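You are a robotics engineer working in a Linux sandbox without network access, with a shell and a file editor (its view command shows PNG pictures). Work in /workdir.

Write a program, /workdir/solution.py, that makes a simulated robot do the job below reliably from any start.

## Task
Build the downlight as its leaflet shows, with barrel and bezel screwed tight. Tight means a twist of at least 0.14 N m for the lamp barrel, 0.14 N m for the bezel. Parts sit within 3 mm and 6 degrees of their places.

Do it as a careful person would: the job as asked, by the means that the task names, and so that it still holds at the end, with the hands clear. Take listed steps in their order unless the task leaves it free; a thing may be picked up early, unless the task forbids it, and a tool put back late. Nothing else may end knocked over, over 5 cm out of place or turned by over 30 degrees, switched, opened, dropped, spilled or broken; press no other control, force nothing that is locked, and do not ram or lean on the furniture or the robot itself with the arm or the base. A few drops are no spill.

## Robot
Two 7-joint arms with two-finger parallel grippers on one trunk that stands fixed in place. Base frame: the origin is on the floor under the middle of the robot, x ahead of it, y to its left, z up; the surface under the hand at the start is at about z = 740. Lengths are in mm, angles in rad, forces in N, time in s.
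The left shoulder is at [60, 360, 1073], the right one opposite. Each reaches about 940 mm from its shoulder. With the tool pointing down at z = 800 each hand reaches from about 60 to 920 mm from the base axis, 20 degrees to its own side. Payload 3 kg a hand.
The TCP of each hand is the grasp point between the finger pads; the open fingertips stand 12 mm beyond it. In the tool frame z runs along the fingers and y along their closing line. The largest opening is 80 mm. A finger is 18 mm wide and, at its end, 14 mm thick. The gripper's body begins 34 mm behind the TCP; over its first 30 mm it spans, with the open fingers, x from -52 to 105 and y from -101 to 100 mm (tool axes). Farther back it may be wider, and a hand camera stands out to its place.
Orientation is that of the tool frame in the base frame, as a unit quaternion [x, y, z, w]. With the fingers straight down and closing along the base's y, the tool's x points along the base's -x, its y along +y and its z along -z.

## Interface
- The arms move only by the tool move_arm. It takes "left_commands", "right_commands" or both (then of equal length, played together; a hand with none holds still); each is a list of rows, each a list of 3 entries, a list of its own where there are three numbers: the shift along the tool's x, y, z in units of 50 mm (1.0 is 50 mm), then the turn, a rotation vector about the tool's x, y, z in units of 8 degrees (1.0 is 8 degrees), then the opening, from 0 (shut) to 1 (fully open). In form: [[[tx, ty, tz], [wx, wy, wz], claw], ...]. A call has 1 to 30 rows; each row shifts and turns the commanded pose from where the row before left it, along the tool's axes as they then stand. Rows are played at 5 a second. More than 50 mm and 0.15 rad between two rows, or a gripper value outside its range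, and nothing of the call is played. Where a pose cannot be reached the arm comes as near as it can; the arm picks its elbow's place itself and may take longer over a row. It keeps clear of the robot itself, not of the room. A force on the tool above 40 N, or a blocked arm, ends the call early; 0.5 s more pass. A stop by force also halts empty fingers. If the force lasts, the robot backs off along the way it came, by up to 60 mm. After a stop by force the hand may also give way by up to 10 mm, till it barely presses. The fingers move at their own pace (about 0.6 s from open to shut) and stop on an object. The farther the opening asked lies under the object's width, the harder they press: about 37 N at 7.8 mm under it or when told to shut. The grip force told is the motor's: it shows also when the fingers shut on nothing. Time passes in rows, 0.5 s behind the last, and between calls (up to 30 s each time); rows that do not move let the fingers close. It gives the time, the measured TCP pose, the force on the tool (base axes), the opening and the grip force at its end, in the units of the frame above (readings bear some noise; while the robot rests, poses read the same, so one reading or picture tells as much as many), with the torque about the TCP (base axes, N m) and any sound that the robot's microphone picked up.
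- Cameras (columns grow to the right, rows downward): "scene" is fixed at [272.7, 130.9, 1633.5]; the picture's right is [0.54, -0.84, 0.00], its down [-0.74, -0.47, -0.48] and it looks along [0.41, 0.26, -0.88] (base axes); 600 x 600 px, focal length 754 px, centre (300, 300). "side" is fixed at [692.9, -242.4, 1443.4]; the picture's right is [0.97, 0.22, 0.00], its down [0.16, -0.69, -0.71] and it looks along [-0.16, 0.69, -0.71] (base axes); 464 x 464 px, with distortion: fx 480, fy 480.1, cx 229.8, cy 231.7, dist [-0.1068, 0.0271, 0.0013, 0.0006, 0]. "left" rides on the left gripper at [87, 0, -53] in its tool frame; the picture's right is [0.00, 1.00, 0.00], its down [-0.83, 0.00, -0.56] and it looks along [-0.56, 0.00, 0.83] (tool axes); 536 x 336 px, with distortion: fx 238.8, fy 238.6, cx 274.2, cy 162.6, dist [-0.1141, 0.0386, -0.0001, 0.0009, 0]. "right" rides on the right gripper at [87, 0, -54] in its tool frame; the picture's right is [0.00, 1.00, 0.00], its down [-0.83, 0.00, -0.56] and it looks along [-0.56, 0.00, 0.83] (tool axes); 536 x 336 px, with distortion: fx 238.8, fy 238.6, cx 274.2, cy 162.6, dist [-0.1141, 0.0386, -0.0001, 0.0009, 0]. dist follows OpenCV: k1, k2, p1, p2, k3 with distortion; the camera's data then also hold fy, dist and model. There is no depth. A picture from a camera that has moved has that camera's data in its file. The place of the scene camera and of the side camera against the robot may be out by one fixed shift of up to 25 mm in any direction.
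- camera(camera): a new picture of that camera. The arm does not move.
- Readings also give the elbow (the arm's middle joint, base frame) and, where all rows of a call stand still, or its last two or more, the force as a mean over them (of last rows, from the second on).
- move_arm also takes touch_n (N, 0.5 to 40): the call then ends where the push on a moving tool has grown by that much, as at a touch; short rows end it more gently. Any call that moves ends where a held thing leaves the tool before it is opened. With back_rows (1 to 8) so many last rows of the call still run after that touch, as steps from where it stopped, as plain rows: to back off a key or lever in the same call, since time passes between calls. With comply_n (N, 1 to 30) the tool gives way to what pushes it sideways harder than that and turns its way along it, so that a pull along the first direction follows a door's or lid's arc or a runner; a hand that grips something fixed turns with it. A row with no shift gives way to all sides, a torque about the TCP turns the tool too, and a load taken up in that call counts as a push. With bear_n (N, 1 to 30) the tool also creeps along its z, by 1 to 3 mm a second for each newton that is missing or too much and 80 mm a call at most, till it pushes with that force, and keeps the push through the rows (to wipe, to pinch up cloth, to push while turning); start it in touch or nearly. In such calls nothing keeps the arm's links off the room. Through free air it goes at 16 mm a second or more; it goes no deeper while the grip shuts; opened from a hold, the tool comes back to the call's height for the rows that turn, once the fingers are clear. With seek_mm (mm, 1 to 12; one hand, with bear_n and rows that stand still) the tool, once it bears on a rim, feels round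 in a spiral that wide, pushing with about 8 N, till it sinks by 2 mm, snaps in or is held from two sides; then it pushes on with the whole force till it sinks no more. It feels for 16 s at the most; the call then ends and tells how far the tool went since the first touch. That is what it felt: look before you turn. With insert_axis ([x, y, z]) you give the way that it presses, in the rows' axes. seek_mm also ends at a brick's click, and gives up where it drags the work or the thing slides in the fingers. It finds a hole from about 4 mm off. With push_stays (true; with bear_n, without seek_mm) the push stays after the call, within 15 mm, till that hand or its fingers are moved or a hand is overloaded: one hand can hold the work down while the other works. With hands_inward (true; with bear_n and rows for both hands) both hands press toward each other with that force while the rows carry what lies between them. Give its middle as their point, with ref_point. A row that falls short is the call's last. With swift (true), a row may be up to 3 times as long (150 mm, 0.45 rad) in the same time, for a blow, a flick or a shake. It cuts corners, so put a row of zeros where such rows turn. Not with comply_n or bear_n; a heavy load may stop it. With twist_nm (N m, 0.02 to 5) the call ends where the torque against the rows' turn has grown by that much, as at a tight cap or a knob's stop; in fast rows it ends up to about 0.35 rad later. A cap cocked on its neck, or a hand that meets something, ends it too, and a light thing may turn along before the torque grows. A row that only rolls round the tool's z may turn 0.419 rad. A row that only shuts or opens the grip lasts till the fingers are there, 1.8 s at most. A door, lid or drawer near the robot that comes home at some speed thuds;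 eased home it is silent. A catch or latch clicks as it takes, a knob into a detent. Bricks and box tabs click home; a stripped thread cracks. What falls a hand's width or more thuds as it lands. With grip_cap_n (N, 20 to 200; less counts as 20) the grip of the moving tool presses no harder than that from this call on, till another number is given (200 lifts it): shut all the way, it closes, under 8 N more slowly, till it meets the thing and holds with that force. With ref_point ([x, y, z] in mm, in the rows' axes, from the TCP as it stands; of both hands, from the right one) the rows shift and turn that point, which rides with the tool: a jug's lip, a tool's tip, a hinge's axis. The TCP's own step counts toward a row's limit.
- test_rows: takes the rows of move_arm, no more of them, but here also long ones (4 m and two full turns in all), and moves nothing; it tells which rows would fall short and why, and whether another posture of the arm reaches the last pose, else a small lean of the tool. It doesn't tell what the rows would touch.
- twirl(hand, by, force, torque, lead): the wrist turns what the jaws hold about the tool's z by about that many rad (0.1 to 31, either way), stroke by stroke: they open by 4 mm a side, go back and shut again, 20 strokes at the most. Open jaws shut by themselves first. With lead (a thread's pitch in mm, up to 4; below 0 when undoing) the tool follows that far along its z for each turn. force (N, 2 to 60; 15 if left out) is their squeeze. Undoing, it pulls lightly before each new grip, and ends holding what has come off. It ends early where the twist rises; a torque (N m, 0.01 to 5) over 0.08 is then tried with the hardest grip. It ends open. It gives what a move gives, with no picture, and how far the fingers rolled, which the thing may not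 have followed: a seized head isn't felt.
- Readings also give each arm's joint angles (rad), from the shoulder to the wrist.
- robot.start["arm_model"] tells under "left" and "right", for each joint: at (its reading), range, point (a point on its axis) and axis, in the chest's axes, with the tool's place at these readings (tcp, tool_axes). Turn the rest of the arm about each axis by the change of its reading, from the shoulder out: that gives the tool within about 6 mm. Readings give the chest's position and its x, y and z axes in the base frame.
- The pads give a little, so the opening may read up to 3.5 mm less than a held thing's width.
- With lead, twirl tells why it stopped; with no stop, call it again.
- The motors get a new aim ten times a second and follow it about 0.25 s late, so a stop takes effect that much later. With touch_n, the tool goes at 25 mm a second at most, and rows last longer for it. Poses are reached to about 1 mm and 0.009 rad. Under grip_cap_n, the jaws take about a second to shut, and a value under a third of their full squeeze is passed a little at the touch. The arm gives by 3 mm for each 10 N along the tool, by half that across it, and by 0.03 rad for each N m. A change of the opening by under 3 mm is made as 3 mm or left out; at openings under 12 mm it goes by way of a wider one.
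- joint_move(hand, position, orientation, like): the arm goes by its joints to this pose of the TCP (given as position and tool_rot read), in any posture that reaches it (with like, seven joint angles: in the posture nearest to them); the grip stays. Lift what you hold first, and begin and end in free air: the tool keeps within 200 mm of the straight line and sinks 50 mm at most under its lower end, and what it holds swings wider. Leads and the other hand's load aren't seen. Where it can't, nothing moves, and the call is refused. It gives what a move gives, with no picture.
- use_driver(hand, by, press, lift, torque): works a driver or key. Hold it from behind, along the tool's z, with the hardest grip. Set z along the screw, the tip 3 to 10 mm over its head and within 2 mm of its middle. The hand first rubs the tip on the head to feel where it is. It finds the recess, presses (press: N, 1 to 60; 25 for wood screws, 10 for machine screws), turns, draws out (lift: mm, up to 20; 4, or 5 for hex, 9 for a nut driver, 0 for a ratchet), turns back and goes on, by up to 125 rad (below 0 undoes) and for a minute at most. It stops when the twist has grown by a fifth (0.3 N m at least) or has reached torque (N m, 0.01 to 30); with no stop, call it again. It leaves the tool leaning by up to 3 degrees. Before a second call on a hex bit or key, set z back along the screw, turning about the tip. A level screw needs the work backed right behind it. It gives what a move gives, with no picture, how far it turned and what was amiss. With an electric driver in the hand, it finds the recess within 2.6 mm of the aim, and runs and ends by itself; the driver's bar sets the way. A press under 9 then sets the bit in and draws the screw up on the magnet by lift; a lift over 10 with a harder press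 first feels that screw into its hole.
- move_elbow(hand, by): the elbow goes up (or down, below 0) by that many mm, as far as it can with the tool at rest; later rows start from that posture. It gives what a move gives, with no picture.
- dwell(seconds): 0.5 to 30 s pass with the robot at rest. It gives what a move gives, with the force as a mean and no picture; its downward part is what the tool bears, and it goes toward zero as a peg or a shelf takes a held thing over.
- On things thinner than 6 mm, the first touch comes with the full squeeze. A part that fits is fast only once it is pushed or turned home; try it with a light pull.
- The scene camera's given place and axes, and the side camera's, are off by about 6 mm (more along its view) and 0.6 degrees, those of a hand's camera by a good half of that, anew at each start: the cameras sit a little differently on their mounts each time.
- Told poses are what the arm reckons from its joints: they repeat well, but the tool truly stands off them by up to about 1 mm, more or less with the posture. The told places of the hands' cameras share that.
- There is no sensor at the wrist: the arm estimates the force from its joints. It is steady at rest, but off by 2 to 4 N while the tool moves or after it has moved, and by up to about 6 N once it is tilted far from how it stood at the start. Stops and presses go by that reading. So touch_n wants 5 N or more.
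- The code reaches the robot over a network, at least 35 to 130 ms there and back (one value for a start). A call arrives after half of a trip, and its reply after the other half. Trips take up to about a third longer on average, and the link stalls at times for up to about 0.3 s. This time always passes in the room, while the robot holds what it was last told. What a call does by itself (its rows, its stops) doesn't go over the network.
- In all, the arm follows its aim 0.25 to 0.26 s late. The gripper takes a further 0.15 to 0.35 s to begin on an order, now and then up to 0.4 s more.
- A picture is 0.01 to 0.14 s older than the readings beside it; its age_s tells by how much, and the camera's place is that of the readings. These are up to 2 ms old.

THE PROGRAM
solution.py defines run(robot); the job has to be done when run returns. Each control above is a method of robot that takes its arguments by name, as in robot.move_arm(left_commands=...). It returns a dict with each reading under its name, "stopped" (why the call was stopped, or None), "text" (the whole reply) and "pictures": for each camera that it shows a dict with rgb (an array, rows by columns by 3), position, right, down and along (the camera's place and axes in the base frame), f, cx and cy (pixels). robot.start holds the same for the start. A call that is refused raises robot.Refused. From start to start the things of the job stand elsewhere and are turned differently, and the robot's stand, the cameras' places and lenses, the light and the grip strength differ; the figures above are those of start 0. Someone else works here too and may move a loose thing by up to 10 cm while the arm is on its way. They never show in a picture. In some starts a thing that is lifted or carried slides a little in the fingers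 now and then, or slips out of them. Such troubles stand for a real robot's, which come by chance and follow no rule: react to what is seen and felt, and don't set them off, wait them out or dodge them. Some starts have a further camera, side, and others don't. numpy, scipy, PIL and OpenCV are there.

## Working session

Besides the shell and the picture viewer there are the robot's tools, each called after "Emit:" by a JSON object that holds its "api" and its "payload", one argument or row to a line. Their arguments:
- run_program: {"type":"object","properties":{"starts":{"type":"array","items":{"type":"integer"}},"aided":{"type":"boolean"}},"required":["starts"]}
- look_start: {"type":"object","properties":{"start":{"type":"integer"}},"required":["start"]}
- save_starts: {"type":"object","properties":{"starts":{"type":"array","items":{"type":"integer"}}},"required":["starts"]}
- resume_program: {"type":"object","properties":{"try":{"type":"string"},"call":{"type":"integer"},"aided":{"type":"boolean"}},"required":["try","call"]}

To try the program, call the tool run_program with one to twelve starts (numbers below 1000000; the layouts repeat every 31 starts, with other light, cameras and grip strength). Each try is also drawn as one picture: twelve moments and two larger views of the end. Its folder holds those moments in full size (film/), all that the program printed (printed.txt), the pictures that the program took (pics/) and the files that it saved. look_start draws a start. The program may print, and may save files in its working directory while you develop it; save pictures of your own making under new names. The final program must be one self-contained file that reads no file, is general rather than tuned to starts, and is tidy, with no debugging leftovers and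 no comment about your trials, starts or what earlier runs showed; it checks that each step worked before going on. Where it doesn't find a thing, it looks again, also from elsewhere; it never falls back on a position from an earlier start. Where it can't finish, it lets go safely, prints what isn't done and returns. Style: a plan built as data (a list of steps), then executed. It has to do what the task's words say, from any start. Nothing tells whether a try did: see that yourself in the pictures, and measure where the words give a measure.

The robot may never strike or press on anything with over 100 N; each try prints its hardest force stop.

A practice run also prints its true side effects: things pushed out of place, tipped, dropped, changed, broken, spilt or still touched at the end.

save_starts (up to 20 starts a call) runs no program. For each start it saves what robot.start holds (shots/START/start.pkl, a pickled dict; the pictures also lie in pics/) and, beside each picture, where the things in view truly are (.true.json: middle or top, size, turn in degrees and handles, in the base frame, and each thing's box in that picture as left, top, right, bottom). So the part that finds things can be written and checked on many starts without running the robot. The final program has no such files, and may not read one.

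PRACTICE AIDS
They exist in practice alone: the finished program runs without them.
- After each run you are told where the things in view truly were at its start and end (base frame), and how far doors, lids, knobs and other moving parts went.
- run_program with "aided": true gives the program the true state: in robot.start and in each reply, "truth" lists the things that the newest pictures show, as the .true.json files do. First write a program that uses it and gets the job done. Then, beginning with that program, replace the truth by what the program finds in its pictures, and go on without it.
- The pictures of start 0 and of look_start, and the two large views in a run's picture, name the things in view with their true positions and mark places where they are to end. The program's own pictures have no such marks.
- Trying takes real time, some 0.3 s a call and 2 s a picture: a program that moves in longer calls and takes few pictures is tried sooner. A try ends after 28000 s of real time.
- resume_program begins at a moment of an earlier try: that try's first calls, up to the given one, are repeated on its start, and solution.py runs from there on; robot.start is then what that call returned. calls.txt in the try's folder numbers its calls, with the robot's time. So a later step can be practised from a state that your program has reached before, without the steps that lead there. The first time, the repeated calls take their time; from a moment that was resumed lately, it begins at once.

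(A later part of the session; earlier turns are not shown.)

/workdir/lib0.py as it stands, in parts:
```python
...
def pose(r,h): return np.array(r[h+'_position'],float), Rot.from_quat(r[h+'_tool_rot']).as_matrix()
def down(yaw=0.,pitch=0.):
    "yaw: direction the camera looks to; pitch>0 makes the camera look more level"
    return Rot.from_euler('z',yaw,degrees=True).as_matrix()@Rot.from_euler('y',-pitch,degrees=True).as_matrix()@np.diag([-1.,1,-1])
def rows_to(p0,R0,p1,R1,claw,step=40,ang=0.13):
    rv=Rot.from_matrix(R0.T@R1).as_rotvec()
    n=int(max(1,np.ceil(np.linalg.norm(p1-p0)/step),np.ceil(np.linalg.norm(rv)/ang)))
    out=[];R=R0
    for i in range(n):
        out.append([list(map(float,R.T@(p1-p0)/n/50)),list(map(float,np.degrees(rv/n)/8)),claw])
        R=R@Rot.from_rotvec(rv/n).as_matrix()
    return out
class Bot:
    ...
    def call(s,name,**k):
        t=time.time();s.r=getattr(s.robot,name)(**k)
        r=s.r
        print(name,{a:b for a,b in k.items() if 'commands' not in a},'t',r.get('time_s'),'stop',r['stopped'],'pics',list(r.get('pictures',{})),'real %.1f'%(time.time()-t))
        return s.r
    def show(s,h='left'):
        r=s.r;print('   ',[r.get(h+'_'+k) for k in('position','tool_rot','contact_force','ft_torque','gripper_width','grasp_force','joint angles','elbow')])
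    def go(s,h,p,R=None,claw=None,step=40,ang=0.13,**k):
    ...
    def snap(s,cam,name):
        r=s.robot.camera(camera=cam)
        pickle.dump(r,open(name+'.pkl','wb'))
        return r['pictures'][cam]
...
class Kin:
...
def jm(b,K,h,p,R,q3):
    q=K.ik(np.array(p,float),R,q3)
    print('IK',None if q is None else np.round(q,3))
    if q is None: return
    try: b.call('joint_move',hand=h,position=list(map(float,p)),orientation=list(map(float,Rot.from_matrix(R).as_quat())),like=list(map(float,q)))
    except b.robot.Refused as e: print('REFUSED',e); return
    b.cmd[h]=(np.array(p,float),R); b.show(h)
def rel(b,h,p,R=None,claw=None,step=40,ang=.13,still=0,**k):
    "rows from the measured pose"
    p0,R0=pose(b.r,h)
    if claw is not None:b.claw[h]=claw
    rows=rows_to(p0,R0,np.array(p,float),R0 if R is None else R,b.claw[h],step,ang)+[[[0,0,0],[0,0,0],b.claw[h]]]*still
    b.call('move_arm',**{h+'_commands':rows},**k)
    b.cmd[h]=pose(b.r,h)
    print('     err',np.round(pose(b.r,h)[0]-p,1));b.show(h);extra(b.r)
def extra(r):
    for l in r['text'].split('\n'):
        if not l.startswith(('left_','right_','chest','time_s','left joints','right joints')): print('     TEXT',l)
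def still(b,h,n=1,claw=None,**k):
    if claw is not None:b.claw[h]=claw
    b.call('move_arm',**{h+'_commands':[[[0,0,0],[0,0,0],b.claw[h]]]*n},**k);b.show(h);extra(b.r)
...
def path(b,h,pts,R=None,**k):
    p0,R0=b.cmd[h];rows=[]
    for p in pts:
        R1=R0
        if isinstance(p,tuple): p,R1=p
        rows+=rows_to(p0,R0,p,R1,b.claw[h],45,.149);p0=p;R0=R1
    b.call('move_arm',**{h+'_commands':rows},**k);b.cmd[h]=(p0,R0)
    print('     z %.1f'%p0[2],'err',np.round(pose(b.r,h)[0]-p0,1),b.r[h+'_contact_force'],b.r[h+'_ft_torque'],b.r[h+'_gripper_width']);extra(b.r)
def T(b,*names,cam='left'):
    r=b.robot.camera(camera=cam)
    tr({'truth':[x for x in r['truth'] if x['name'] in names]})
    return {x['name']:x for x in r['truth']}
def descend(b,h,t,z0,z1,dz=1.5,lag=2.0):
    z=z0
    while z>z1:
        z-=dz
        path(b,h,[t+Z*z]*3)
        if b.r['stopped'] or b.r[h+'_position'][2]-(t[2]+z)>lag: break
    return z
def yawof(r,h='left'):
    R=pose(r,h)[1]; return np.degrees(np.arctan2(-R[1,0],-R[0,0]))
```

```bash
cd /workdir; cut -c1-230 runs/013_start2/printed.txt | grep -v "^move_arm {}"
```

```text
    [[635.6, 305.2, 799.7], [0.501, 0.866, -0.001, 0.0], [0.8, 1.4, -0.9], [-0.06, 0.05, 0.02], 59.9, 0.1, [0.379, 0.557, -0.269, 2.093, 0.286, 0.527, -1.152], [285.8, 294.1, 1299.0]]
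     T heat sink [635.0, 307.0, 763.0] -150.0 0 [740.0, 786.0]
     T lamp barrel [635.0, 307.0, 794.0] 100.0 0 [777.0, 811.0]
    [[635.3, 305.8, 797.5], [-0.504, 0.864, -0.002, 0.001], [1.4, 0.5, 0.4], [-0.09, 0.11, -0.16], 59.9, 0.0, [0.752, 0.674, -0.639, 2.063, 0.696, 0.621, 0.688], [276.0, 226.0, 1278.0]]
    [[635.3, 305.6, 797.5], [-0.502, 0.865, -0.001, 0.002], [0.5, 0.2, -0.2], [-0.01, 0.02, -0.02], 47.7, 24.8, [0.752, 0.674, -0.637, 2.065, 0.693, 0.62, 0.686], [274.8, 226.1, 1278.9]]
move_arm {'bear_n': 12, 'twist_nm': 0.25} t 66.6 stop None pics [] real 6.4
    [[637.3, 306.3, 796.8], [0.498, 0.867, -0.001, 0.002], [1.0, -0.1, 11.3], [-0.2, 0.2, -0.09], 47.7, 25.4, [0.314, 0.559, -0.209, 2.089, 0.236, 0.513, -1.114], [290.0, 303.0, 1298.1]]
     T heat sink [637.0, 306.0, 763.0] -154.0 0 [740.0, 787.0]
     T lamp barrel [637.0, 306.0, 793.0] -20.0 0 [776.0, 810.0]
    [[637.2, 306.5, 796.8], [0.498, 0.867, -0.001, 0.002], [0.6, -0.1, -0.6], [0.08, 0.12, -0.04], 59.9, 0.0, [0.314, 0.559, -0.209, 2.089, 0.234, 0.513, -1.114], [290.0, 304.1, 1298.0]]
     T heat sink [637.0, 307.0, 763.0] -154.0 0 [740.0, 786.0]
     T lamp barrel [637.0, 307.0, 793.0] -20.0 0 [776.0, 810.0]
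    [[635.6, 304.7, 792.4], [-0.502, 0.865, 0.0, 0.001], [0.3, -0.8, -0.2], [0.07, 0.13, 0.03], 59.9, 0.1, [0.707, 0.668, -0.588, 2.061, 0.651, 0.6, 0.716], [280.0, 233.0, 1278.9]]
    [[636.0, 305.0, 792.3], [-0.5, 0.866, 0.001, 0.0], [1.4, -0.6, -0.6], [0.07, 0.18, 0.01], 47.4, 24.8, [0.705, 0.668, -0.588, 2.059, 0.648, 0.602, 0.714], [280.0, 233.0, 1277.9]]
move_arm {'bear_n': 12, 'twist_nm': 0.25} t 75.9 stop None pics [] real 8.1
    [[638.6, 306.3, 791.9], [0.501, 0.866, 0.001, 0.003], [3.5, 1.9, 9.9], [0.05, -0.15, -0.03], 47.4, 25.4, [0.262, 0.565, -0.159, 2.086, 0.178, 0.497, -1.079], [293.8, 311.1, 1296.2]]
     T heat sink [639.0, 305.0, 763.0] -158.0 0 [740.0, 787.0]
     T lamp barrel [639.0, 305.0, 793.0] -139.0 0 [776.0, 810.0]
    [[638.4, 305.9, 791.9], [0.501, 0.866, 0.001, 0.002], [0.1, -0.2, -0.4], [0.01, -0.15, -0.02], 60.3, 0.1, [0.262, 0.565, -0.159, 2.086, 0.178, 0.497, -1.079], [293.0, 311.0, 1296.1]]
     T heat sink [639.0, 305.0, 763.0] -158.0 0 [740.0, 786.0]
     T lamp barrel [639.0, 305.0, 793.0] -140.0 0 [776.0, 810.0]
    [[637.8, 303.8, 791.8], [-0.503, 0.864, 0.003, -0.002], [1.4, 0.7, -0.5], [0.01, 0.12, -0.07], 60.3, 0.0, [0.665, 0.658, -0.546, 2.053, 0.597, 0.597, 0.756], [281.9, 240.1, 1279.9]]
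    [[637.7, 302.8, 792.4], [-0.501, 0.866, 0.004, -0.001], [1.2, 1.0, -0.6], [-0.07, 0.05, -0.12], 48.1, 25.5, [0.667, 0.658, -0.548, 2.053, 0.592, 0.597, 0.756], [281.9, 240.1, 1279.9]]
move_arm {'bear_n': 12, 'twist_nm': 0.25} t 85.4 stop None pics [] real 7.1
    [[639.9, 303.4, 791.9], [0.499, 0.866, 0.004, 0.0], [1.1, 2.4, 12.8], [0.09, 0.05, -0.17], 48.1, 24.8, [0.229, 0.567, -0.122, 2.08, 0.12, 0.497, -1.028], [295.1, 315.9, 1295.7]]
     T heat sink [641.0, 302.0, 763.0] -159.0 0 [740.0, 787.0]
     T lamp barrel [641.0, 302.0, 792.0] 101.0 0 [775.0, 809.0]
    [[639.8, 303.2, 791.9], [0.5, 0.866, 0.004, -0.001], [0.2, -0.7, 1.2], [0.19, 0.07, -0.17], 59.9, 0.1, [0.229, 0.565, -0.122, 2.08, 0.12, 0.497, -1.028], [295.1, 315.9, 1295.7]]
     T heat sink [641.0, 302.0, 763.0] -159.0 0 [740.0, 786.0]
     T lamp barrel [641.0, 302.0, 792.0] 101.0 0 [775.0, 809.0]
    [[639.3, 300.0, 791.3], [-0.504, 0.863, 0.003, -0.004], [0.1, 0.0, -0.9], [0.1, -0.1, -0.05], 59.9, 0.0, [0.625, 0.648, -0.504, 2.047, 0.552, 0.59, 0.792], [285.1, 246.9, 1281.1]]
    [[639.1, 300.1, 791.3], [-0.499, 0.866, 0.002, -0.004], [0.0, -0.3, -1.0], [0.09, -0.04, -0.07], 47.7, 25.5, [0.621, 0.648, -0.501, 2.047, 0.55, 0.59, 0.782], [284.9, 247.9, 1282.1]]
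move_arm {'bear_n': 12, 'twist_nm': 0.25} t 94.7 stop None pics [] real 6.5
    [[641.4, 301.4, 790.6], [0.499, 0.867, 0.002, 0.0], [1.5, 2.1, 8.6], [-0.14, -0.19, 0.03], 47.7, 25.3, [0.183, 0.571, -0.079, 2.072, 0.084, 0.501, -1.0], [296.9, 322.0, 1295.1]]
     T heat sink [642.0, 300.0, 763.0] -156.0 0 [740.0, 786.0]
     T lamp barrel [642.0, 300.0, 792.0] -20.0 0 [775.0, 809.0]
    [[641.1, 301.6, 790.6], [0.498, 0.867, 0.001, 0.001], [0.0, 1.0, -0.6], [-0.12, -0.09, -0.04], 59.9, 0.0, [0.183, 0.569, -0.079, 2.073, 0.084, 0.499, -1.0], [296.8, 322.9, 1295.0]]
     T heat sink [642.0, 300.0, 763.0] -156.0 0 [740.0, 786.0]
     T lamp barrel [642.0, 300.0, 792.0] -20.0 0 [775.0, 809.0]
    [[641.3, 298.2, 791.9], [-0.501, 0.866, 0.001, -0.006], [0.6, -0.3, -0.9], [0.09, 0.01, -0.08], 59.9, 0.1, [0.59, 0.639, -0.468, 2.042, 0.518, 0.586, 0.806], [286.0, 253.0, 1282.9]]
    [[641.1, 297.7, 791.9], [-0.498, 0.867, 0.002, -0.005], [0.6, -0.3, -0.2], [0.08, 0.02, -0.09], 47.4, 25.3, [0.59, 0.639, -0.468, 2.042, 0.515, 0.586, 0.805], [286.0, 253.0, 1282.9]]
move_arm {'bear_n': 12, 'twist_nm': 0.25} t 105.3 stop None pics [] real 10.0
    [[643.3, 298.7, 791.1], [0.502, 0.865, 0.002, -0.001], [1.2, 1.8, 10.7], [0.35, -0.21, -0.01], 47.4, 25.3, [0.155, 0.572, -0.047, 2.063, 0.045, 0.508, -0.977], [298.0, 327.0, 1294.1]]
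     T heat sink [644.0, 297.0, 763.0] -158.0 0 [740.0, 787.0]
     T lamp barrel [644.0, 297.0, 791.0] -139.0 0 [774.0, 808.0]
    [[643.0, 298.8, 791.1], [0.502, 0.865, 0.002, -0.001], [-0.3, -0.4, -0.6], [0.09, -0.1, 0.06], 60.3, 0.1, [0.155, 0.572, -0.047, 2.065, 0.045, 0.506, -0.976], [298.0, 327.0, 1294.1]]
     T heat sink [644.0, 297.0, 763.0] -158.0 0 [740.0, 786.0]
     T lamp barrel [644.0, 297.0, 791.0] -139.0 0 [774.0, 808.0]
    [[642.7, 294.1, 790.3], [-0.502, 0.865, -0.002, -0.005], [0.6, 0.1, -0.1], [0.03, -0.05, -0.03], 60.3, 0.0, [0.562, 0.635, -0.435, 2.039, 0.497, 0.576, 0.827], [287.8, 257.0, 1283.1]]
    [[642.5, 294.1, 790.4], [-0.502, 0.865, -0.001, -0.005], [0.5, 0.2, 0.0], [0.04, -0.05, -0.05], 48.1, 24.7, [0.562, 0.635, -0.435, 2.039, 0.496, 0.578, 0.827], [287.8, 257.0, 1283.1]]
move_arm {'bear_n': 12, 'twist_nm': 0.25} t 114.6 stop None pics [] real 7.1
    [[645.1, 294.6, 789.6], [0.501, 0.866, -0.002, 0.001], [2.1, -0.3, 12.9], [0.27, 0.07, -0.02], 48.1, 24.5, [0.126, 0.581, -0.014, 2.054, 0.024, 0.508, -0.956], [301.0, 331.1, 1292.0]]
     T heat sink [646.0, 293.0, 763.0] -161.0 0 [740.0, 787.0]
     T lamp barrel [646.0, 293.0, 791.0] 100.0 0 [774.0, 808.0]
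    [[645.2, 294.6, 789.6], [0.501, 0.866, -0.002, 0.001], [1.4, -1.0, 0.7], [0.15, 0.04, -0.02], 59.9, 0.0, [0.126, 0.579, -0.014, 2.054, 0.023, 0.508, -0.955], [300.1, 330.9, 1292.0]]
     T heat sink [646.0, 293.0, 763.0] -161.0 0 [740.0, 786.0]
     T lamp barrel [646.0, 293.0, 791.0] 100.0 0 [774.0, 808.0]
    [[644.0, 292.2, 789.7], [-0.505, 0.863, -0.001, -0.005], [1.5, 0.8, -0.5], [-0.17, 0.17, -0.05], 59.9, 0.0, [0.52, 0.628, -0.391, 2.035, 0.447, 0.565, 0.871], [290.0, 264.1, 1283.9]]
    [[644.1, 291.8, 790.0], [-0.502, 0.865, -0.001, -0.004], [0.6, 1.0, -0.9], [-0.13, 0.04, 0.02], 47.7, 24.4, [0.52, 0.628, -0.389, 2.035, 0.445, 0.565, 0.867], [290.0, 264.1, 1283.9]]
move_arm {'bear_n': 12, 'twist_nm': 0.25} t 123.7 stop None pics [] real 7.3
    [[646.5, 292.6, 789.3], [0.498, 0.867, 0.0, 0.0], [-0.6, 2.0, 11.8], [0.33, -0.02, -0.15], 47.7, 25.5, [0.087, 0.585, 0.026, 2.047, -0.03, 0.511, -0.908], [302.0, 337.1, 1291.0]]
     T heat sink [647.0, 291.0, 763.0] -163.0 0 [740.0, 786.0]
     T lamp barrel [647.0, 291.0, 790.0] -20.0 0 [773.0, 807.0]
    [[646.6, 292.5, 789.3], [0.498, 0.867, 0.0, 0.0], [-0.1, -0.4, -0.5], [0.07, 0.0, -0.11], 59.9, 0.1, [0.087, 0.583, 0.026, 2.047, -0.03, 0.51, -0.906], [302.0, 337.1, 1291.0]]
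     T heat sink [647.0, 291.0, 763.0] -163.0 0 [740.0, 786.0]
     T lamp barrel [647.0, 291.0, 790.0] -20.0 0 [773.0, 807.0]
    [[645.0, 289.0, 789.0], [-0.503, 0.864, 0.0, -0.006], [1.5, 0.1, -0.1], [-0.03, 0.07, -0.14], 59.9, 0.1, [0.485, 0.625, -0.351, 2.03, 0.403, 0.56, 0.902], [291.8, 269.9, 1284.1]]
    [[645.3, 288.3, 788.9], [-0.501, 0.866, 0.001, -0.006], [0.9, -0.6, -0.4], [0.14, 0.12, -0.08], 47.4, 25.1, [0.485, 0.625, -0.351, 2.03, 0.4, 0.562, 0.901], [291.8, 269.9, 1284.1]]
move_arm {'bear_n': 12, 'twist_nm': 0.25} t 132.8 stop None pics [] real 6.6
    [[647.6, 289.7, 788.4], [0.501, 0.866, 0.002, -0.002], [3.3, 2.4, 10.3], [0.18, -0.02, -0.09], 47.4, 24.8, [0.056, 0.59, 0.061, 2.04, -0.079, 0.513, -0.873], [304.0, 341.1, 1290.0]]
     T heat sink [649.0, 287.0, 763.0] -164.0 0 [740.0, 787.0]
     T lamp barrel [649.0, 287.0, 790.0] -140.0 0 [773.0, 807.0]
    [[647.3, 289.8, 788.4], [0.5, 0.866, 0.002, -0.002], [1.9, -0.1, -0.9], [-0.12, 0.09, -0.06], 60.3, 0.1, [0.056, 0.59, 0.061, 2.042, -0.079, 0.513, -0.873], [303.0, 341.0, 1290.0]]
     T heat sink [648.0, 287.0, 763.0] -164.0 0 [740.0, 786.0]
     T lamp barrel [648.0, 287.0, 790.0] -140.0 0 [773.0, 807.0]
    [[646.5, 284.6, 789.4], [-0.502, 0.865, -0.002, -0.006], [1.5, -0.6, -0.1], [0.13, 0.23, 0.1], 60.3, 0.0, [0.454, 0.62, -0.314, 2.026, 0.368, 0.555, 0.929], [294.2, 274.9, 1284.9]]
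    [[646.6, 284.5, 789.5], [-0.499, 0.866, -0.002, -0.006], [0.9, -1.3, 0.1], [0.23, 0.22, -0.07], 48.1, 25.2, [0.452, 0.62, -0.312, 2.026, 0.365, 0.557, 0.923], [294.2, 274.9, 1284.9]]
move_arm {'bear_n': 12, 'twist_nm': 0.25} t 141.8 stop None pics [] real 5.2
    [[648.7, 285.2, 788.8], [0.499, 0.866, -0.001, 0.0], [1.3, 0.4, 11.0], [0.3, -0.14, -0.07], 48.1, 25.2, [0.023, 0.595, 0.099, 2.033, -0.106, 0.518, -0.85], [304.8, 345.7, 1288.0]]
     T heat sink [650.0, 283.0, 763.0] -170.0 0 [740.0, 787.0]
     T lamp barrel [650.0, 283.0, 789.0] 101.0 0 [772.0, 806.0]
    [[648.2, 285.3, 788.8], [0.499, 0.866, -0.001, 0.0], [-0.2, -0.2, 0.1], [0.06, 0.0, -0.12], 59.9, 0.0, [0.023, 0.593, 0.098, 2.035, -0.106, 0.517, -0.848], [305.2, 346.0, 1289.0]]
     T heat sink [650.0, 283.0, 763.0] -170.0 0 [740.0, 786.0]
     T lamp barrel [650.0, 283.0, 789.0] 101.0 0 [772.0, 806.0]
    [[649.0, 280.9, 788.1], [-0.502, 0.865, -0.001, -0.004], [0.6, -0.6, 0.1], [0.09, 0.12, -0.15], 59.9, 0.0, [0.433, 0.621, -0.288, 2.018, 0.339, 0.55, 0.956], [295.2, 277.0, 1284.0]]
    [[648.9, 280.6, 788.0], [-0.499, 0.866, -0.001, -0.004], [0.8, -0.4, -0.2], [0.03, 0.09, -0.06], 47.7, 24.9, [0.431, 0.621, -0.288, 2.018, 0.335, 0.55, 0.951], [295.2, 277.0, 1284.0]]
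move_arm {'bear_n': 12, 'twist_nm': 0.25} t 151.7 stop None pics [] real 8.2
    [[650.7, 280.2, 787.9], [0.502, 0.865, -0.002, 0.001], [0.7, -0.1, 11.9], [-0.18, -0.04, -0.01], 47.7, 24.7, [0.0, 0.606, 0.127, 2.021, -0.134, 0.524, -0.829], [307.1, 348.9, 1286.0]]
     T heat sink [652.0, 279.0, 763.0] 77.0 0 [740.0, 786.0]
     T lamp barrel [652.0, 279.0, 789.0] -19.0 0 [772.0, 806.0]
    [[650.5, 280.2, 787.9], [0.502, 0.865, -0.002, 0.001], [0.9, 1.1, 0.4], [-0.12, -0.02, -0.04], 59.9, 0.0, [0.0, 0.604, 0.127, 2.023, -0.134, 0.524, -0.827], [306.9, 349.0, 1287.1]]
     T heat sink [651.0, 279.0, 763.0] 77.0 0 [740.0, 786.0]
     T lamp barrel [651.0, 279.0, 789.0] -19.0 0 [772.0, 806.0]
    [[650.2, 278.1, 788.3], [-0.503, 0.864, 0.001, -0.003], [1.1, 0.7, -0.4], [0.03, 0.12, -0.01], 59.9, 0.0, [0.419, 0.623, -0.271, 2.012, 0.307, 0.55, 0.986], [296.0, 279.0, 1282.9]]
    [[650.5, 278.1, 788.4], [-0.501, 0.865, 0.001, -0.003], [1.6, 0.4, -0.1], [0.05, 0.14, -0.08], 47.4, 25.6, [0.417, 0.623, -0.271, 2.011, 0.304, 0.553, 0.984], [296.0, 279.0, 1282.9]]
move_arm {'bear_n': 12, 'twist_nm': 0.25} t 162.2 stop None pics [] real 10.9
    [[652.3, 278.5, 788.2], [0.497, 0.868, 0.0, -0.001], [0.9, -0.1, 10.3], [0.17, -0.06, 0.04], 47.4, 25.1, [-0.01, 0.609, 0.141, 2.014, -0.162, 0.532, -0.794], [308.2, 351.0, 1284.9]]
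     T heat sink [652.0, 278.0, 763.0] -41.0 0 [740.0, 786.0]
     T lamp barrel [652.0, 278.0, 789.0] -138.0 0 [772.0, 806.0]
    [[652.2, 278.7, 788.2], [0.498, 0.867, 0.001, -0.001], [0.7, -0.3, -1.0], [0.17, 0.03, -0.11], 60.3, 0.1, [-0.01, 0.607, 0.141, 2.014, -0.162, 0.531, -0.796], [308.0, 351.1, 1286.1]]
     T heat sink [652.0, 278.0, 763.0] -41.0 0 [740.0, 786.0]
     T lamp barrel [652.0, 278.0, 789.0] -138.0 0 [772.0, 806.0]
    [[650.6, 276.2, 787.9], [-0.501, 0.866, 0.002, -0.004], [0.5, 0.1, -0.6], [0.04, -0.08, 0.05], 60.3, 0.1, [0.4, 0.621, -0.25, 2.011, 0.284, 0.552, 0.998], [297.1, 282.0, 1283.0]]
    [[650.8, 276.0, 788.6], [-0.498, 0.867, 0.002, -0.004], [0.5, 0.3, -0.9], [-0.01, -0.14, -0.05], 47.7, 25.0, [0.4, 0.62, -0.25, 2.009, 0.281, 0.553, 0.997], [297.1, 282.0, 1284.1]]
move_arm {'bear_n': 12, 'twist_nm': 0.25} t 172.8 stop None pics [] real 9.3
    [[652.6, 275.1, 788.2], [0.502, 0.865, -0.001, 0.0], [0.1, -1.2, 12.0], [-0.02, -0.02, 0.02], 47.7, 25.0, [-0.03, 0.614, 0.164, 2.009, -0.182, 0.534, -0.789], [309.1, 354.1, 1284.9]]
     T heat sink [654.0, 273.0, 763.0] -159.0 0 [740.0, 786.0]
     T lamp barrel [654.0, 273.0, 789.0] 102.0 0 [772.0, 806.0]
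    [[652.5, 275.2, 788.2], [0.502, 0.865, -0.001, 0.0], [1.1, 0.4, -1.1], [-0.01, 0.05, -0.06], 59.9, 0.1, [-0.03, 0.613, 0.164, 2.011, -0.182, 0.534, -0.789], [308.0, 353.9, 1285.0]]
     T heat sink [653.0, 274.0, 763.0] -159.0 0 [740.0, 786.0]
     T lamp barrel [653.0, 274.0, 789.0] 102.0 0 [772.0, 806.0]
    [[651.7, 274.5, 787.9], [-0.503, 0.864, -0.001, -0.004], [0.6, 0.1, -0.4], [-0.08, 0.0, -0.03], 59.9, 0.1, [0.382, 0.621, -0.232, 2.007, 0.272, 0.548, 1.011], [297.9, 284.9, 1283.1]]
    [[651.8, 274.0, 788.3], [-0.501, 0.866, -0.001, -0.003], [-0.1, 0.6, -0.2], [0.0, -0.09, -0.02], 48.1, 24.3, [0.382, 0.62, -0.232, 2.007, 0.271, 0.548, 1.009], [298.0, 284.9, 1284.0]]
move_arm {'bear_n': 12, 'twist_nm': 0.25} t 182.8 stop None pics [] real 7.0
    [[654.0, 273.2, 788.3], [0.498, 0.867, 0.0, 0.0], [1.9, -0.6, 10.6], [-0.03, 0.08, -0.01], 48.1, 25.1, [-0.037, 0.616, 0.176, 2.004, -0.199, 0.538, -0.764], [309.0, 355.1, 1284.0]]
     T heat sink [654.0, 273.0, 763.0] 82.0 0 [740.0, 786.0]
     T lamp barrel [654.0, 273.0, 789.0] -18.0 0 [772.0, 806.0]
    [[653.8, 273.4, 788.3], [0.498, 0.867, 0.0, -0.001], [1.1, -0.4, -0.4], [0.06, 0.1, -0.07], 59.9, 0.1, [-0.037, 0.616, 0.176, 2.005, -0.199, 0.538, -0.764], [309.0, 355.1, 1284.0]]
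     T heat sink [654.0, 273.0, 763.0] 82.0 0 [740.0, 786.0]
     T lamp barrel [654.0, 273.0, 789.0] -18.0 0 [772.0, 806.0]
    [[652.7, 271.8, 788.5], [-0.499, 0.866, -0.002, -0.003], [-0.9, 0.1, 0.2], [-0.1, -0.09, -0.08], 59.9, 0.1, [0.37, 0.62, -0.216, 2.004, 0.257, 0.546, 1.018], [298.9, 286.1, 1283.1]]
    [[652.8, 271.8, 788.4], [-0.499, 0.866, -0.001, -0.003], [0.2, 0.0, 0.1], [-0.01, 0.0, -0.11], 47.4, 25.4, [0.37, 0.62, -0.216, 2.004, 0.255, 0.548, 1.019], [298.9, 286.1, 1283.1]]
move_arm {'bear_n': 12, 'twist_nm': 0.25} t 193.6 stop stopped in row 14 (left hand): the torque grew by the amount asked; the commanded pose is now the measured one pics [] real 10.8
    [[655.1, 271.3, 788.1], [0.405, 0.914, 0.0, 0.001], [-0.2, -1.3, -0.1], [0.1, -0.07, -0.15], 47.4, 24.6, [-0.007, 0.616, 0.148, 2.002, -0.166, 0.534, -0.576], [309.0, 349.0, 1284.2]]
     TEXT stopped in row 14 (left hand): the torque grew by the amount asked; the commanded pose is now the measured one
     T heat sink [656.0, 271.0, 763.0] -26.0 0 [740.0, 787.0]
     T lamp barrel [656.0, 271.0, 789.0] -126.0 0 [772.0, 806.0]
```

```bash
cd /workdir; tail -8 runs/013_start2/calls.txt; cat > solution.py <<'E'
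import sys; sys.path.insert(0,'/workdir')
from lib0 import *
def run(robot):
    b=Bot(robot);L='left';b.v=False
    for F in (0,10,20,30):
        still(b,L,1,claw=0.75)
        p,R=pose(b.r,L)
        t=T(b,'heat sink','lamp barrel'); 
        c=np.array([654,272,789.])
        y=yawof(b.r)
        rows=rows_to(p,R,c,down(y),0.75)+[[[0,0,0],[0,0,-(40-y)/6/8],.75]]*6
        b.call('move_arm',left_commands=rows); b.show(L)
        cl=0 if F else .75
        still(b,L,1,claw=cl)
        k=dict(bear_n=F) if F else {}
        b.call('move_arm',left_commands=[[[0,0,0],[0,0,0],cl]]*6,**k);b.show(L)
        tz=[]
        for i in range(16):
            r=b.r=robot.move_arm(left_commands=[[[0,0,0],[0,0,0],cl]]*2+[[[0,0,0],[0,0,0.3],cl]]*2,**k)
            tz.append(r['left_ft_torque'][2]);print('   ',r['time_s'],r['left_position'],r['left_contact_force'],r['left_ft_torque'],r['stopped']);extra(r)
        print('F',F,'tz',np.mean(tz),np.std(tz))
        T(b,'heat sink','lamp barrel')
    b.snap(L,'a')
E
```

```text
130 182.9 s camera
131 184.6 s move_arm
132 184.7 s camera
133 186.8 s move_arm
134 188.5 s move_arm
135 193.6 s move_arm
136 193.7 s camera
137 193.8 s camera
```

Emit:
{"api": "resume_program", "payload": {
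  "try": "013_start2",
  "call": 135,
  "aided": true
}}

```text
start 2: the program ran to its end; ended at 314 s after 89 calls; force stops 1, the hardest at 40 N; side effects: dl sink is still touched; dl barrel is still touched; picture: runs/014_start2/film.png
truly, at the start (base frame, mm): heat sink middle [634.0, 307.0, 763.0], turned -150.0 degrees; led module middle [641.0, 227.0, 744.0], turned 75.0 degrees; spring clip middle [778.0, 339.0, 754.0], turned -57.0 degrees; spring clip middle [737.0, 404.0, 754.0], turned 123.0 degrees; reflector middle [607.0, 58.0, 750.0], turned 119.0 degrees; frosted lens middle [735.0, 175.0, 746.0], turned -84.0 degrees; lamp barrel middle [492.0, 272.0, 757.0], turned 101.0 degrees; bezel middle [708.0, 77.0, 750.0], turned 153.0 degrees; red plug middle [540.0, -22.0, 746.0], turned 90.0 degrees; green plug middle [592.0, -22.0, 746.0], turned 90.0 degrees; blue plug middle [488.0, -22.0, 746.0], turned 90.0 degrees; yellow plug middle [644.0, -22.0, 746.0], turned 90.0 degrees
truly, at the end (base frame, mm): heat sink middle [663.0, 268.0, 763.0], turned 117.0 degrees; spring clip middle [778.0, 339.0, 754.0], turned -57.0 degrees; spring clip middle [737.0, 404.0, 754.0], turned 123.0 degrees; reflector middle [607.0, 58.0, 750.0], turned 119.0 degrees; frosted lens middle [735.0, 175.0, 746.0], turned -84.0 degrees; lamp barrel middle [663.0, 268.0, 789.0], turned 17.0 degrees; bezel middle [708.0, 77.0, 750.0], turned 153.0 degrees; clip holder middle [757.0, 372.0, 748.0], turned -57.0 degrees; yellow plug middle [644.0, -22.0, 746.0], turned 90.0 degrees; downlight leaflet middle [960.0, 279.0, 873.0], turned -89.0 degrees; green plug middle [592.0, -22.0, 746.0], turned 90.0 degrees; red plug middle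 [540.0, -22.0, 746.0], turned 90.0 degrees; blue plug middle [488.0, -22.0, 746.0], turned 90.0 degrees
0} t 290.3 stop stopped in row 6 (left hand): the force on the tool passed its limit at 40 N (the readings are from after the stop); the commanded pose is now the measured one pics [] real 2.4
    [[652.8, 272.7, 772.7], [-0.342, 0.94, 0.0, 0.002], [0.4, -0.9, -0.2], [0.05, -0.04, -0.05], 48.8, 24.9, [0.279, 0.644, -0.126, 2.004, 0.154, 0.499, 0.742], [308.1, 299.8, 1275.9]]
    291.7 [656.0, 272.1, 772.5] [-6.8, -0.2, 29.9] [0.27, 0.02, 0.2] None
     TEXT stops so far: 1, the hardest at 40 N
    293.1 [657.2, 272.1, 772.3] [-2.5, 0.1, 27.9] [0.18, -0.06, 0.23] None
     TEXT stops so far: 1, the hardest at 40 N
    294.5 [658.1, 271.8, 772.4] [-0.8, 0.5, 29.6] [0.05, -0.04, 0.26] None
     TEXT stops so far: 1, the hardest at 40 N
    296.0 [658.5, 271.8, 772.4] [-2.3, -0.4, 28.9] [0.1, -0.19, 0.41] None
     TEXT stops so far: 1, the hardest at 40 N
    297.4 [658.6, 271.5, 772.4] [0.1, 0.7, 30.9] [-0.03, -0.03, 0.14] None
     TEXT stops so far: 1, the hardest at 40 N
    298.8 [658.4, 271.5, 772.4] [-1.3, -1.2, 29.9] [0.08, -0.1, 0.14] None
     TEXT stops so far: 1, the hardest at 40 N
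    300.2 [658.6, 271.8, 772.4] [1.1, -0.2, 28.1] [-0.01, -0.11, 0.09] None
     TEXT stops so far: 1, the hardest at 40 N
    301.8 [658.8, 271.7, 772.3] [0.4, -0.5, 30.3] [-0.29, 0.13, 0.23] None
     TEXT stops so far: 1, the hardest at 40 N
    303.2 [659.1, 271.7, 772.3] [0.4, -0.2, 30.1] [-0.19, 0.08, 0.18] None
     TEXT stops so far: 1, the hardest at 40 N
    304.6 [659.5, 271.4, 772.3] [3.3, -1.0, 30.1] [-0.17, 0.17, 0.2] None
     TEXT stops so far: 1, the hardest at 40 N
    306.1 [659.4, 271.0, 772.3] [3.7, 0.3, 28.6] [-0.31, -0.05, 0.2] None
     TEXT stops so far: 1, the hardest at 40 N
    307.5 [659.5, 270.9, 772.3] [1.5, -2.0, 30.7] [-0.25, 0.07, 0.22] None
     TEXT stops so far: 1, the hardest at 40 N
    308.9 [659.2, 270.9, 772.5] [0.1, -2.1, 30.0] [-0.19, 0.07, 0.16] None
     TEXT stops so far: 1, the hardest at 40 N
    310.3 [659.4, 271.1, 772.5] [3.7, -1.8, 30.6] [-0.12, 0.12, 0.2] None
     TEXT stops so far: 1, the hardest at 40 N
    311.9 [659.5, 271.0, 772.4] [4.0, -1.9, 27.0] [-0.27, 0.06, 0.24] None
     TEXT stops so far: 1, the hardest at 40 N
    313.3 [659.1, 271.0, 772.4] [1.7, -2.8, 30.0] [-0.25, 0.11, 0.17] None
     TEXT stops so far: 1, the hardest at 40 N
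F 30 tz 0.20437500000000003 0.06772820221296294
     T heat sink [663.0, 268.0, 763.0] 117.0 0 [740.0, 787.0]
     T lamp barrel [663.0, 268.0, 789.0] 17.0 0 [772.0, 806.0]
```

```bash
cd /workdir; cut -c1-150 runs/014_start2/printed.txt | grep -v "^move_arm {}"
```

```text
    [[655.1, 271.5, 788.0], [0.405, 0.914, 0.0, 0.001], [0.2, -0.7, -0.8], [0.12, -0.06, -0.16], 60.3, 0.1, [-0.007, 0.616, 0.148, 2.002, -0.166, 0.53
     T heat sink [656.0, 271.0, 763.0] -26.0 0 [740.0, 786.0]
     T lamp barrel [656.0, 271.0, 789.0] -126.0 0 [772.0, 806.0]
    [[654.3, 272.2, 789.2], [-0.344, 0.939, 0.0, -0.001], [-0.2, 0.8, -0.1], [-0.08, -0.01, -0.15], 60.3, 0.0, [0.298, 0.613, -0.147, 2.005, 0.168, 0.
    [[654.4, 272.0, 789.4], [-0.341, 0.94, 0.0, 0.0], [0.1, 0.5, -0.3], [-0.03, 0.01, -0.16], 60.3, 0.1, [0.297, 0.611, -0.145, 2.005, 0.164, 0.536, 0
    [[654.4, 272.0, 789.4], [-0.341, 0.94, 0.0, 0.0], [0.2, 0.6, -0.4], [-0.05, 0.03, -0.15], 60.3, 0.0, [0.297, 0.613, -0.145, 2.005, 0.164, 0.536, 0
    200.8 [654.3, 271.7, 789.3] [1.2, -0.3, 0.2] [0.11, 0.06, -0.1] None
    202.3 [654.3, 271.8, 789.2] [1.6, 0.4, -0.6] [-0.02, 0.25, -0.16] None
    203.7 [654.3, 271.8, 789.1] [1.1, -0.4, -1.0] [0.09, 0.11, -0.18] None
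    205.1 [654.0, 272.7, 788.9] [0.3, 0.0, 0.1] [0.1, 0.01, -0.06] None
    206.6 [653.9, 272.4, 788.8] [0.2, -0.3, -0.1] [0.12, 0.12, 0.02] None
    208.0 [653.9, 272.5, 788.7] [0.3, -0.2, -0.2] [0.06, 0.14, -0.18] None
    209.4 [653.8, 272.5, 788.6] [1.0, -0.1, -0.5] [-0.06, 0.05, -0.11] None
    210.8 [653.8, 272.5, 788.5] [1.1, 0.9, -1.1] [-0.12, 0.1, -0.21] None
    212.3 [654.0, 271.7, 788.6] [1.6, 0.6, -0.2] [-0.07, 0.21, -0.01] None
    213.7 [654.0, 271.8, 788.6] [0.8, -1.1, 0.3] [0.2, 0.05, -0.02] None
    215.1 [654.1, 272.5, 788.6] [0.5, 0.5, -0.3] [-0.1, 0.01, -0.01] None
    216.6 [654.1, 272.8, 788.7] [-0.2, 0.3, 0.6] [-0.01, -0.05, -0.05] None
    218.0 [654.1, 271.7, 788.9] [0.1, 0.3, 0.3] [0.07, -0.11, -0.1] None
    219.4 [654.1, 271.9, 789.0] [0.3, 0.4, -0.6] [0.01, 0.1, -0.12] None
    220.8 [654.1, 271.6, 789.1] [-0.5, -0.9, -0.2] [-0.05, -0.03, -0.06] None
    222.3 [654.3, 272.8, 789.2] [0.4, -0.1, -0.1] [0.09, 0.01, -0.03] None
F 0 tz -0.08625 0.06781177995009421
     T heat sink [656.0, 271.0, 763.0] -26.0 0 [740.0, 786.0]
     T lamp barrel [656.0, 271.0, 789.0] -126.0 0 [772.0, 806.0]
    [[654.2, 272.2, 789.2], [0.317, 0.948, 0.001, 0.0], [0.7, -0.2, 0.7], [0.03, 0.05, 0.03], 60.3, 0.1, [0.031, 0.609, 0.112, 2.007, -0.131, 0.532, -
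     T heat sink [656.0, 271.0, 763.0] -26.0 0 [740.0, 786.0]
     T lamp barrel [656.0, 271.0, 789.0] -126.0 0 [772.0, 806.0]
    [[654.3, 272.6, 789.3], [-0.344, 0.939, -0.003, -0.002], [0.5, 0.1, -0.4], [0.01, 0.18, -0.1], 60.3, 0.0, [0.29, 0.611, -0.138, 2.005, 0.169, 0.53
    [[654.2, 272.1, 789.3], [-0.341, 0.94, -0.002, -0.001], [0.6, -0.3, 0.3], [0.05, 0.08, -0.06], 47.4, 24.4, [0.29, 0.611, -0.138, 2.005, 0.166, 0.5
move_arm {'bear_n': 10} t 229.0 stop None pics [] real 1.6
    [[654.7, 272.0, 789.2], [-0.342, 0.94, -0.001, -0.001], [-3.7, 0.4, 10.7], [0.05, 0.16, -0.05], 47.4, 25.1, [0.293, 0.614, -0.141, 2.002, 0.164, 0
    230.4 [654.9, 271.2, 788.9] [-0.3, -2.0, 10.1] [0.09, 0.13, 0.07] None
    231.8 [655.6, 272.0, 789.0] [-1.6, 1.4, 9.0] [-0.1, -0.06, -0.03] None
    233.2 [655.7, 271.8, 789.0] [1.4, -0.9, 10.8] [0.19, 0.16, 0.01] None
    234.7 [655.7, 272.1, 789.0] [0.8, -0.2, 9.5] [-0.06, -0.05, 0.04] None
    236.1 [655.8, 272.2, 789.0] [0.4, 1.1, 9.1] [-0.06, 0.02, -0.07] None
    237.5 [655.5, 272.1, 789.0] [2.5, 0.9, 8.7] [-0.12, 0.09, 0.02] None
    239.1 [655.7, 272.0, 788.9] [-1.2, -0.3, 10.2] [0.13, -0.11, 0.08] None
    240.5 [655.9, 272.1, 788.9] [0.6, -1.0, 8.8] [0.05, -0.05, -0.01] None
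    241.9 [656.0, 271.7, 788.9] [0.8, 0.6, 11.1] [-0.09, 0.12, -0.1] None
    243.3 [656.0, 272.0, 788.9] [0.8, 0.0, 9.3] [0.17, -0.01, -0.01] None
    244.8 [655.6, 271.8, 788.9] [-0.5, 0.5, 8.7] [-0.06, 0.05, 0.04] None
    246.2 [655.9, 271.5, 788.9] [1.6, -0.8, 10.0] [0.08, 0.21, 0.03] None
    247.6 [656.0, 271.7, 788.9] [0.6, 0.4, 11.1] [0.02, 0.01, 0.05] None
    249.1 [655.8, 271.7, 788.9] [1.5, -0.2, 8.7] [0.11, 0.13, -0.06] None
    250.5 [655.4, 271.2, 788.9] [0.1, -0.2, 10.1] [-0.06, 0.18, 0.13] None
    251.9 [655.8, 271.6, 788.9] [0.7, 0.0, 11.0] [0.11, 0.04, 0.02] None
F 10 tz 0.013125000000000001 0.057306058798350455
     T heat sink [656.0, 272.0, 763.0] -103.0 0 [740.0, 786.0]
     T lamp barrel [656.0, 272.0, 789.0] 157.0 0 [772.0, 806.0]
    [[655.7, 271.7, 788.9], [0.315, 0.949, -0.001, 0.001], [1.0, 0.3, -0.1], [0.1, 0.11, -0.08], 59.6, 0.0, [0.021, 0.613, 0.122, 2.002, -0.133, 0.532
     T heat sink [656.0, 272.0, 763.0] -103.0 0 [740.0, 786.0]
     T lamp barrel [656.0, 272.0, 789.0] 157.0 0 [772.0, 806.0]
    [[652.2, 272.1, 783.2], [-0.344, 0.939, -0.003, -0.002], [0.9, 0.4, -0.5], [0.0, 0.08, -0.1], 59.6, 0.1, [0.288, 0.621, -0.136, 2.009, 0.168, 0.52
    [[652.2, 272.3, 783.6], [-0.343, 0.939, -0.002, -0.001], [0.3, 0.6, 0.2], [0.01, 0.11, -0.05], 48.8, 25.0, [0.288, 0.62, -0.136, 2.007, 0.166, 0.5
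move_arm {'bear_n': 20} t 259.6 stop None pics [] real 1.5
    [[653.2, 272.7, 779.2], [-0.344, 0.939, -0.001, 0.0], [-4.1, 3.6, 18.7], [0.01, 0.17, -0.14], 48.8, 25.5, [0.288, 0.634, -0.136, 2.004, 0.166, 0.5
    261.1 [654.7, 272.1, 778.6] [-1.4, 0.5, 17.1] [0.02, 0.02, 0.1] None
    262.5 [655.2, 271.9, 778.6] [-0.9, 0.8, 21.5] [0.04, 0.1, 0.22] None
    263.9 [655.8, 271.6, 778.7] [-1.3, 0.5, 20.9] [0.01, 0.02, 0.2] None
    265.4 [655.7, 271.3, 778.7] [-0.7, 0.6, 21.6] [0.19, 0.18, 0.15] None
    266.8 [655.9, 271.3, 778.7] [-0.3, -0.7, 21.1] [0.14, 0.2, 0.13] None
    268.3 [655.7, 271.5, 778.7] [1.8, 0.4, 19.8] [0.0, 0.1, 0.22] None
    269.8 [655.6, 271.5, 778.6] [-0.2, 0.1, 21.3] [0.04, 0.24, 0.17] None
    271.3 [655.6, 271.2, 778.6] [-1.6, -1.0, 20.4] [0.11, 0.23, 0.13] None
    272.7 [655.8, 271.4, 778.6] [-0.7, 1.2, 20.0] [-0.03, 0.06, 0.13] None
    274.1 [655.6, 271.5, 778.6] [-1.9, 0.7, 21.0] [0.05, 0.01, 0.23] None
    275.7 [655.5, 271.4, 778.6] [-0.3, -0.8, 18.3] [0.16, 0.02, 0.19] None
    277.1 [655.6, 271.5, 778.6] [1.2, -1.4, 19.0] [0.02, 0.13, 0.09] None
    278.6 [655.7, 271.5, 778.6] [0.8, -1.1, 19.4] [0.15, 0.1, 0.08] None
    280.0 [655.6, 271.7, 778.6] [-0.4, -0.2, 19.7] [0.14, -0.11, 0.06] None
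    281.4 [655.8, 271.3, 778.6] [0.7, -0.8, 20.4] [-0.32, 0.13, 0.17] None
    282.8 [656.0, 271.3, 778.6] [0.9, -0.2, 19.5] [0.09, 0.06, 0.03] None
F 20 tz 0.14375 0.05872339823273173
     T heat sink [657.0, 271.0, 763.0] -171.0 0 [740.0, 786.0]
     T lamp barrel [657.0, 271.0, 789.0] 89.0 0 [772.0, 806.0]
    [[656.1, 271.3, 778.5], [0.315, 0.949, -0.001, 0.004], [1.3, 0.4, 0.2], [-0.06, 0.16, -0.16], 59.9, 0.0, [0.01, 0.637, 0.131, 1.997, -0.152, 0.51,
     T heat sink [658.0, 271.0, 763.0] -171.0 0 [740.0, 786.0]
     T lamp barrel [658.0, 271.0, 789.0] 89.0 0 [772.0, 806.0]
    [[650.4, 272.8, 777.9], [-0.344, 0.939, 0.003, -0.005], [1.9, -0.3, -0.5], [0.01, 0.2, -0.05], 59.9, 0.0, [0.281, 0.63, -0.129, 2.005, 0.152, 0.52
    [[650.5, 272.8, 777.9], [-0.342, 0.94, 0.003, -0.005], [2.0, -0.3, -0.6], [-0.02, 0.16, -0.04], 48.8, 24.7, [0.281, 0.63, -0.127, 2.005, 0.15, 0.5
move_arm {'bear_n': 30} t 290.3 stop stopped in row 6 (left hand): the force on the tool passed its limit at 40 N (the readings are from after the sto
    [[652.8, 272.7, 772.7], [-0.342, 0.94, 0.0, 0.002], [0.4, -0.9, -0.2], [0.05, -0.04, -0.05], 48.8, 24.9, [0.279, 0.644, -0.126, 2.004, 0.154, 0.49
    291.7 [656.0, 272.1, 772.5] [-6.8, -0.2, 29.9] [0.27, 0.02, 0.2] None
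     TEXT stops so far: 1, the hardest at 40 N
    293.1 [657.2, 272.1, 772.3] [-2.5, 0.1, 27.9] [0.18, -0.06, 0.23] None
     TEXT stops so far: 1, the hardest at 40 N
    294.5 [658.1, 271.8, 772.4] [-0.8, 0.5, 29.6] [0.05, -0.04, 0.26] None
     TEXT stops so far: 1, the hardest at 40 N
    296.0 [658.5, 271.8, 772.4] [-2.3, -0.4, 28.9] [0.1, -0.19, 0.41] None
     TEXT stops so far: 1, the hardest at 40 N
    297.4 [658.6, 271.5, 772.4] [0.1, 0.7, 30.9] [-0.03, -0.03, 0.14] None
     TEXT stops so far: 1, the hardest at 40 N
    298.8 [658.4, 271.5, 772.4] [-1.3, -1.2, 29.9] [0.08, -0.1, 0.14] None
     TEXT stops so far: 1, the hardest at 40 N
    300.2 [658.6, 271.8, 772.4] [1.1, -0.2, 28.1] [-0.01, -0.11, 0.09] None
     TEXT stops so far: 1, the hardest at 40 N
    301.8 [658.8, 271.7, 772.3] [0.4, -0.5, 30.3] [-0.29, 0.13, 0.23] None
     TEXT stops so far: 1, the hardest at 40 N
    303.2 [659.1, 271.7, 772.3] [0.4, -0.2, 30.1] [-0.19, 0.08, 0.18] None
     TEXT stops so far: 1, the hardest at 40 N
    304.6 [659.5, 271.4, 772.3] [3.3, -1.0, 30.1] [-0.17, 0.17, 0.2] None
     TEXT stops so far: 1, the hardest at 40 N
    306.1 [659.4, 271.0, 772.3] [3.7, 0.3, 28.6] [-0.31, -0.05, 0.2] None
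     TEXT stops so far: 1, the hardest at 40 N
    307.5 [659.5, 270.9, 772.3] [1.5, -2.0, 30.7] [-0.25, 0.07, 0.22] None
     TEXT stops so far: 1, the hardest at 40 N
    308.9 [659.2, 270.9, 772.5] [0.1, -2.1, 30.0] [-0.19, 0.07, 0.16] None
     TEXT stops so far: 1, the hardest at 40 N
    310.3 [659.4, 271.1, 772.5] [3.7, -1.8, 30.6] [-0.12, 0.12, 0.2] None
     TEXT stops so far: 1, the hardest at 40 N
    311.9 [659.5, 271.0, 772.4] [4.0, -1.9, 27.0] [-0.27, 0.06, 0.24] None
     TEXT stops so far: 1, the hardest at 40 N
    313.3 [659.1, 271.0, 772.4] [1.7, -2.8, 30.0] [-0.25, 0.11, 0.17] None
     TEXT stops so far: 1, the hardest at 40 N
F 30 tz 0.20437500000000003 0.06772820221296294
     T heat sink [663.0, 268.0, 763.0] 117.0 0 [740.0, 787.0]
     T lamp barrel [663.0, 268.0, 789.0] 17.0 0 [772.0, 806.0]
```

```bash
cd /workdir; cat >> lib0.py <<'E'
def row(dz=0,roll=0,claw=0): return [[0,0,dz/50],[0,0,roll/8],claw]
def centre_pick(b,K,L,c,z,w,yaw,q3=-0.3):
    cl=(w+14)/80
    jm(b,K,L,c+Z*80,down(yaw+90),q3-0.3)
    b.go(L,c+Z*50,claw=cl); b.go(L,c+Z*z,step=8); still(b,L,1,claw=0); still(b,L,1,claw=cl)
    b.go(L,c+Z*50,step=10); b.go(L,c+Z*50,down(yaw)); b.go(L,c+Z*z,step=8); still(b,L,1,claw=0)
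E
cat > solution.py <<'E'
import sys; sys.path.insert(0,'/workdir')
from lib0 import *
def run(robot):
    b=Bot(robot);L='left';b.v=False;K=Kin(pickle.load(open('/workdir/shots/2/start.pkl','rb')),'left')
    still(b,L,1,claw=0.75)
    hs=np.array([656,271,739.4])
    rel(b,L,hs+Z*100)
    jm(b,K,L,hs+Z*80,down(30),-0.4)
    b.go(L,hs+Z*53,step=8); still(b,L,1,claw=0)
    for i in range(7):
        b.call('move_arm',left_commands=[row(2),row(0,3),row(0,3)]);b.show(L)
    for i in range(4):
        b.call('move_arm',left_commands=[row(0,10),row(0,10)]);b.show(L)
    T(b,'heat sink','lamp barrel')
    b.call('move_arm',left_commands=[row(-3.5)]*4);b.show(L)
    still(b,L,1,claw=0.75)
    b.cmd[L]=pose(b.r,L);b.go(L,hs+Z*53,down(0)); still(b,L,1,claw=0);still(b,L,1,claw=0.75)
    b.go(L,hs+Z*53,down(-90)); still(b,L,1,claw=0);still(b,L,1,claw=0.75)
    hs[:2]=pose(b.r,L)[0][:2];print('HS',hs)
    b.go(L,hs+Z*110);T(b,'heat sink','lamp barrel');b.snap(L,'a')
    c=np.array([608.4,56.8,739.4])
    centre_pick(b,K,L,c,26,40,-60,-0.1)
    b.go(L,c+Z*110,step=10);b.snap(L,'r1');T(b,'reflector')
    jm(b,K,L,hs+Z*110,down(-60),-0.3)
    b.go(L,hs+Z*97,step=5);b.snap(L,'r2');T(b,'reflector','lamp barrel')
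    descend(b,L,hs,97,70);T(b,'reflector','lamp barrel');b.snap(L,'r3')
    still(b,L,1,claw=0.65);b.go(L,hs+Z*120);T(b,'reflector','lamp barrel');b.snap(L,'r4')
    c=np.array([736.4,173.6,739.4])
    centre_pick(b,K,L,c,16,40,-60,-0.1)
    b.go(L,c+Z*110,step=10);b.snap(L,'l1');T(b,'frosted lens')
    jm(b,K,L,hs+Z*110,down(-60),-0.3)
    b.go(L,hs+Z*94,step=5);b.snap(L,'l2');T(b,'frosted lens','reflector')
    descend(b,L,hs,94,70);T(b,'reflector','frosted lens');b.snap(L,'l3')
    still(b,L,1,claw=0.65);b.go(L,hs+Z*120);T(b,'reflector','frosted lens');b.snap(L,'l4')
    c=np.array([709.4,76,739.4])
    jm(b,K,L,c+Z*80,down(-90),0)
    b.go(L,c+Z*50,claw=0.92); b.go(L,c+Z*23,step=8); still(b,L,1,claw=0)
    b.go(L,c+Z*125,step=10);b.snap(L,'z1');T(b,'bezel')
    jm(b,K,L,hs+Z*125,down(-60),-0.3)
    b.go(L,hs+Z*108,step=5);b.snap(L,'z2');T(b,'frosted lens','bezel')
    descend(b,L,hs,108,70);T(b,'bezel','frosted lens');b.snap(L,'z3')
E
```

```text
(no output)
```

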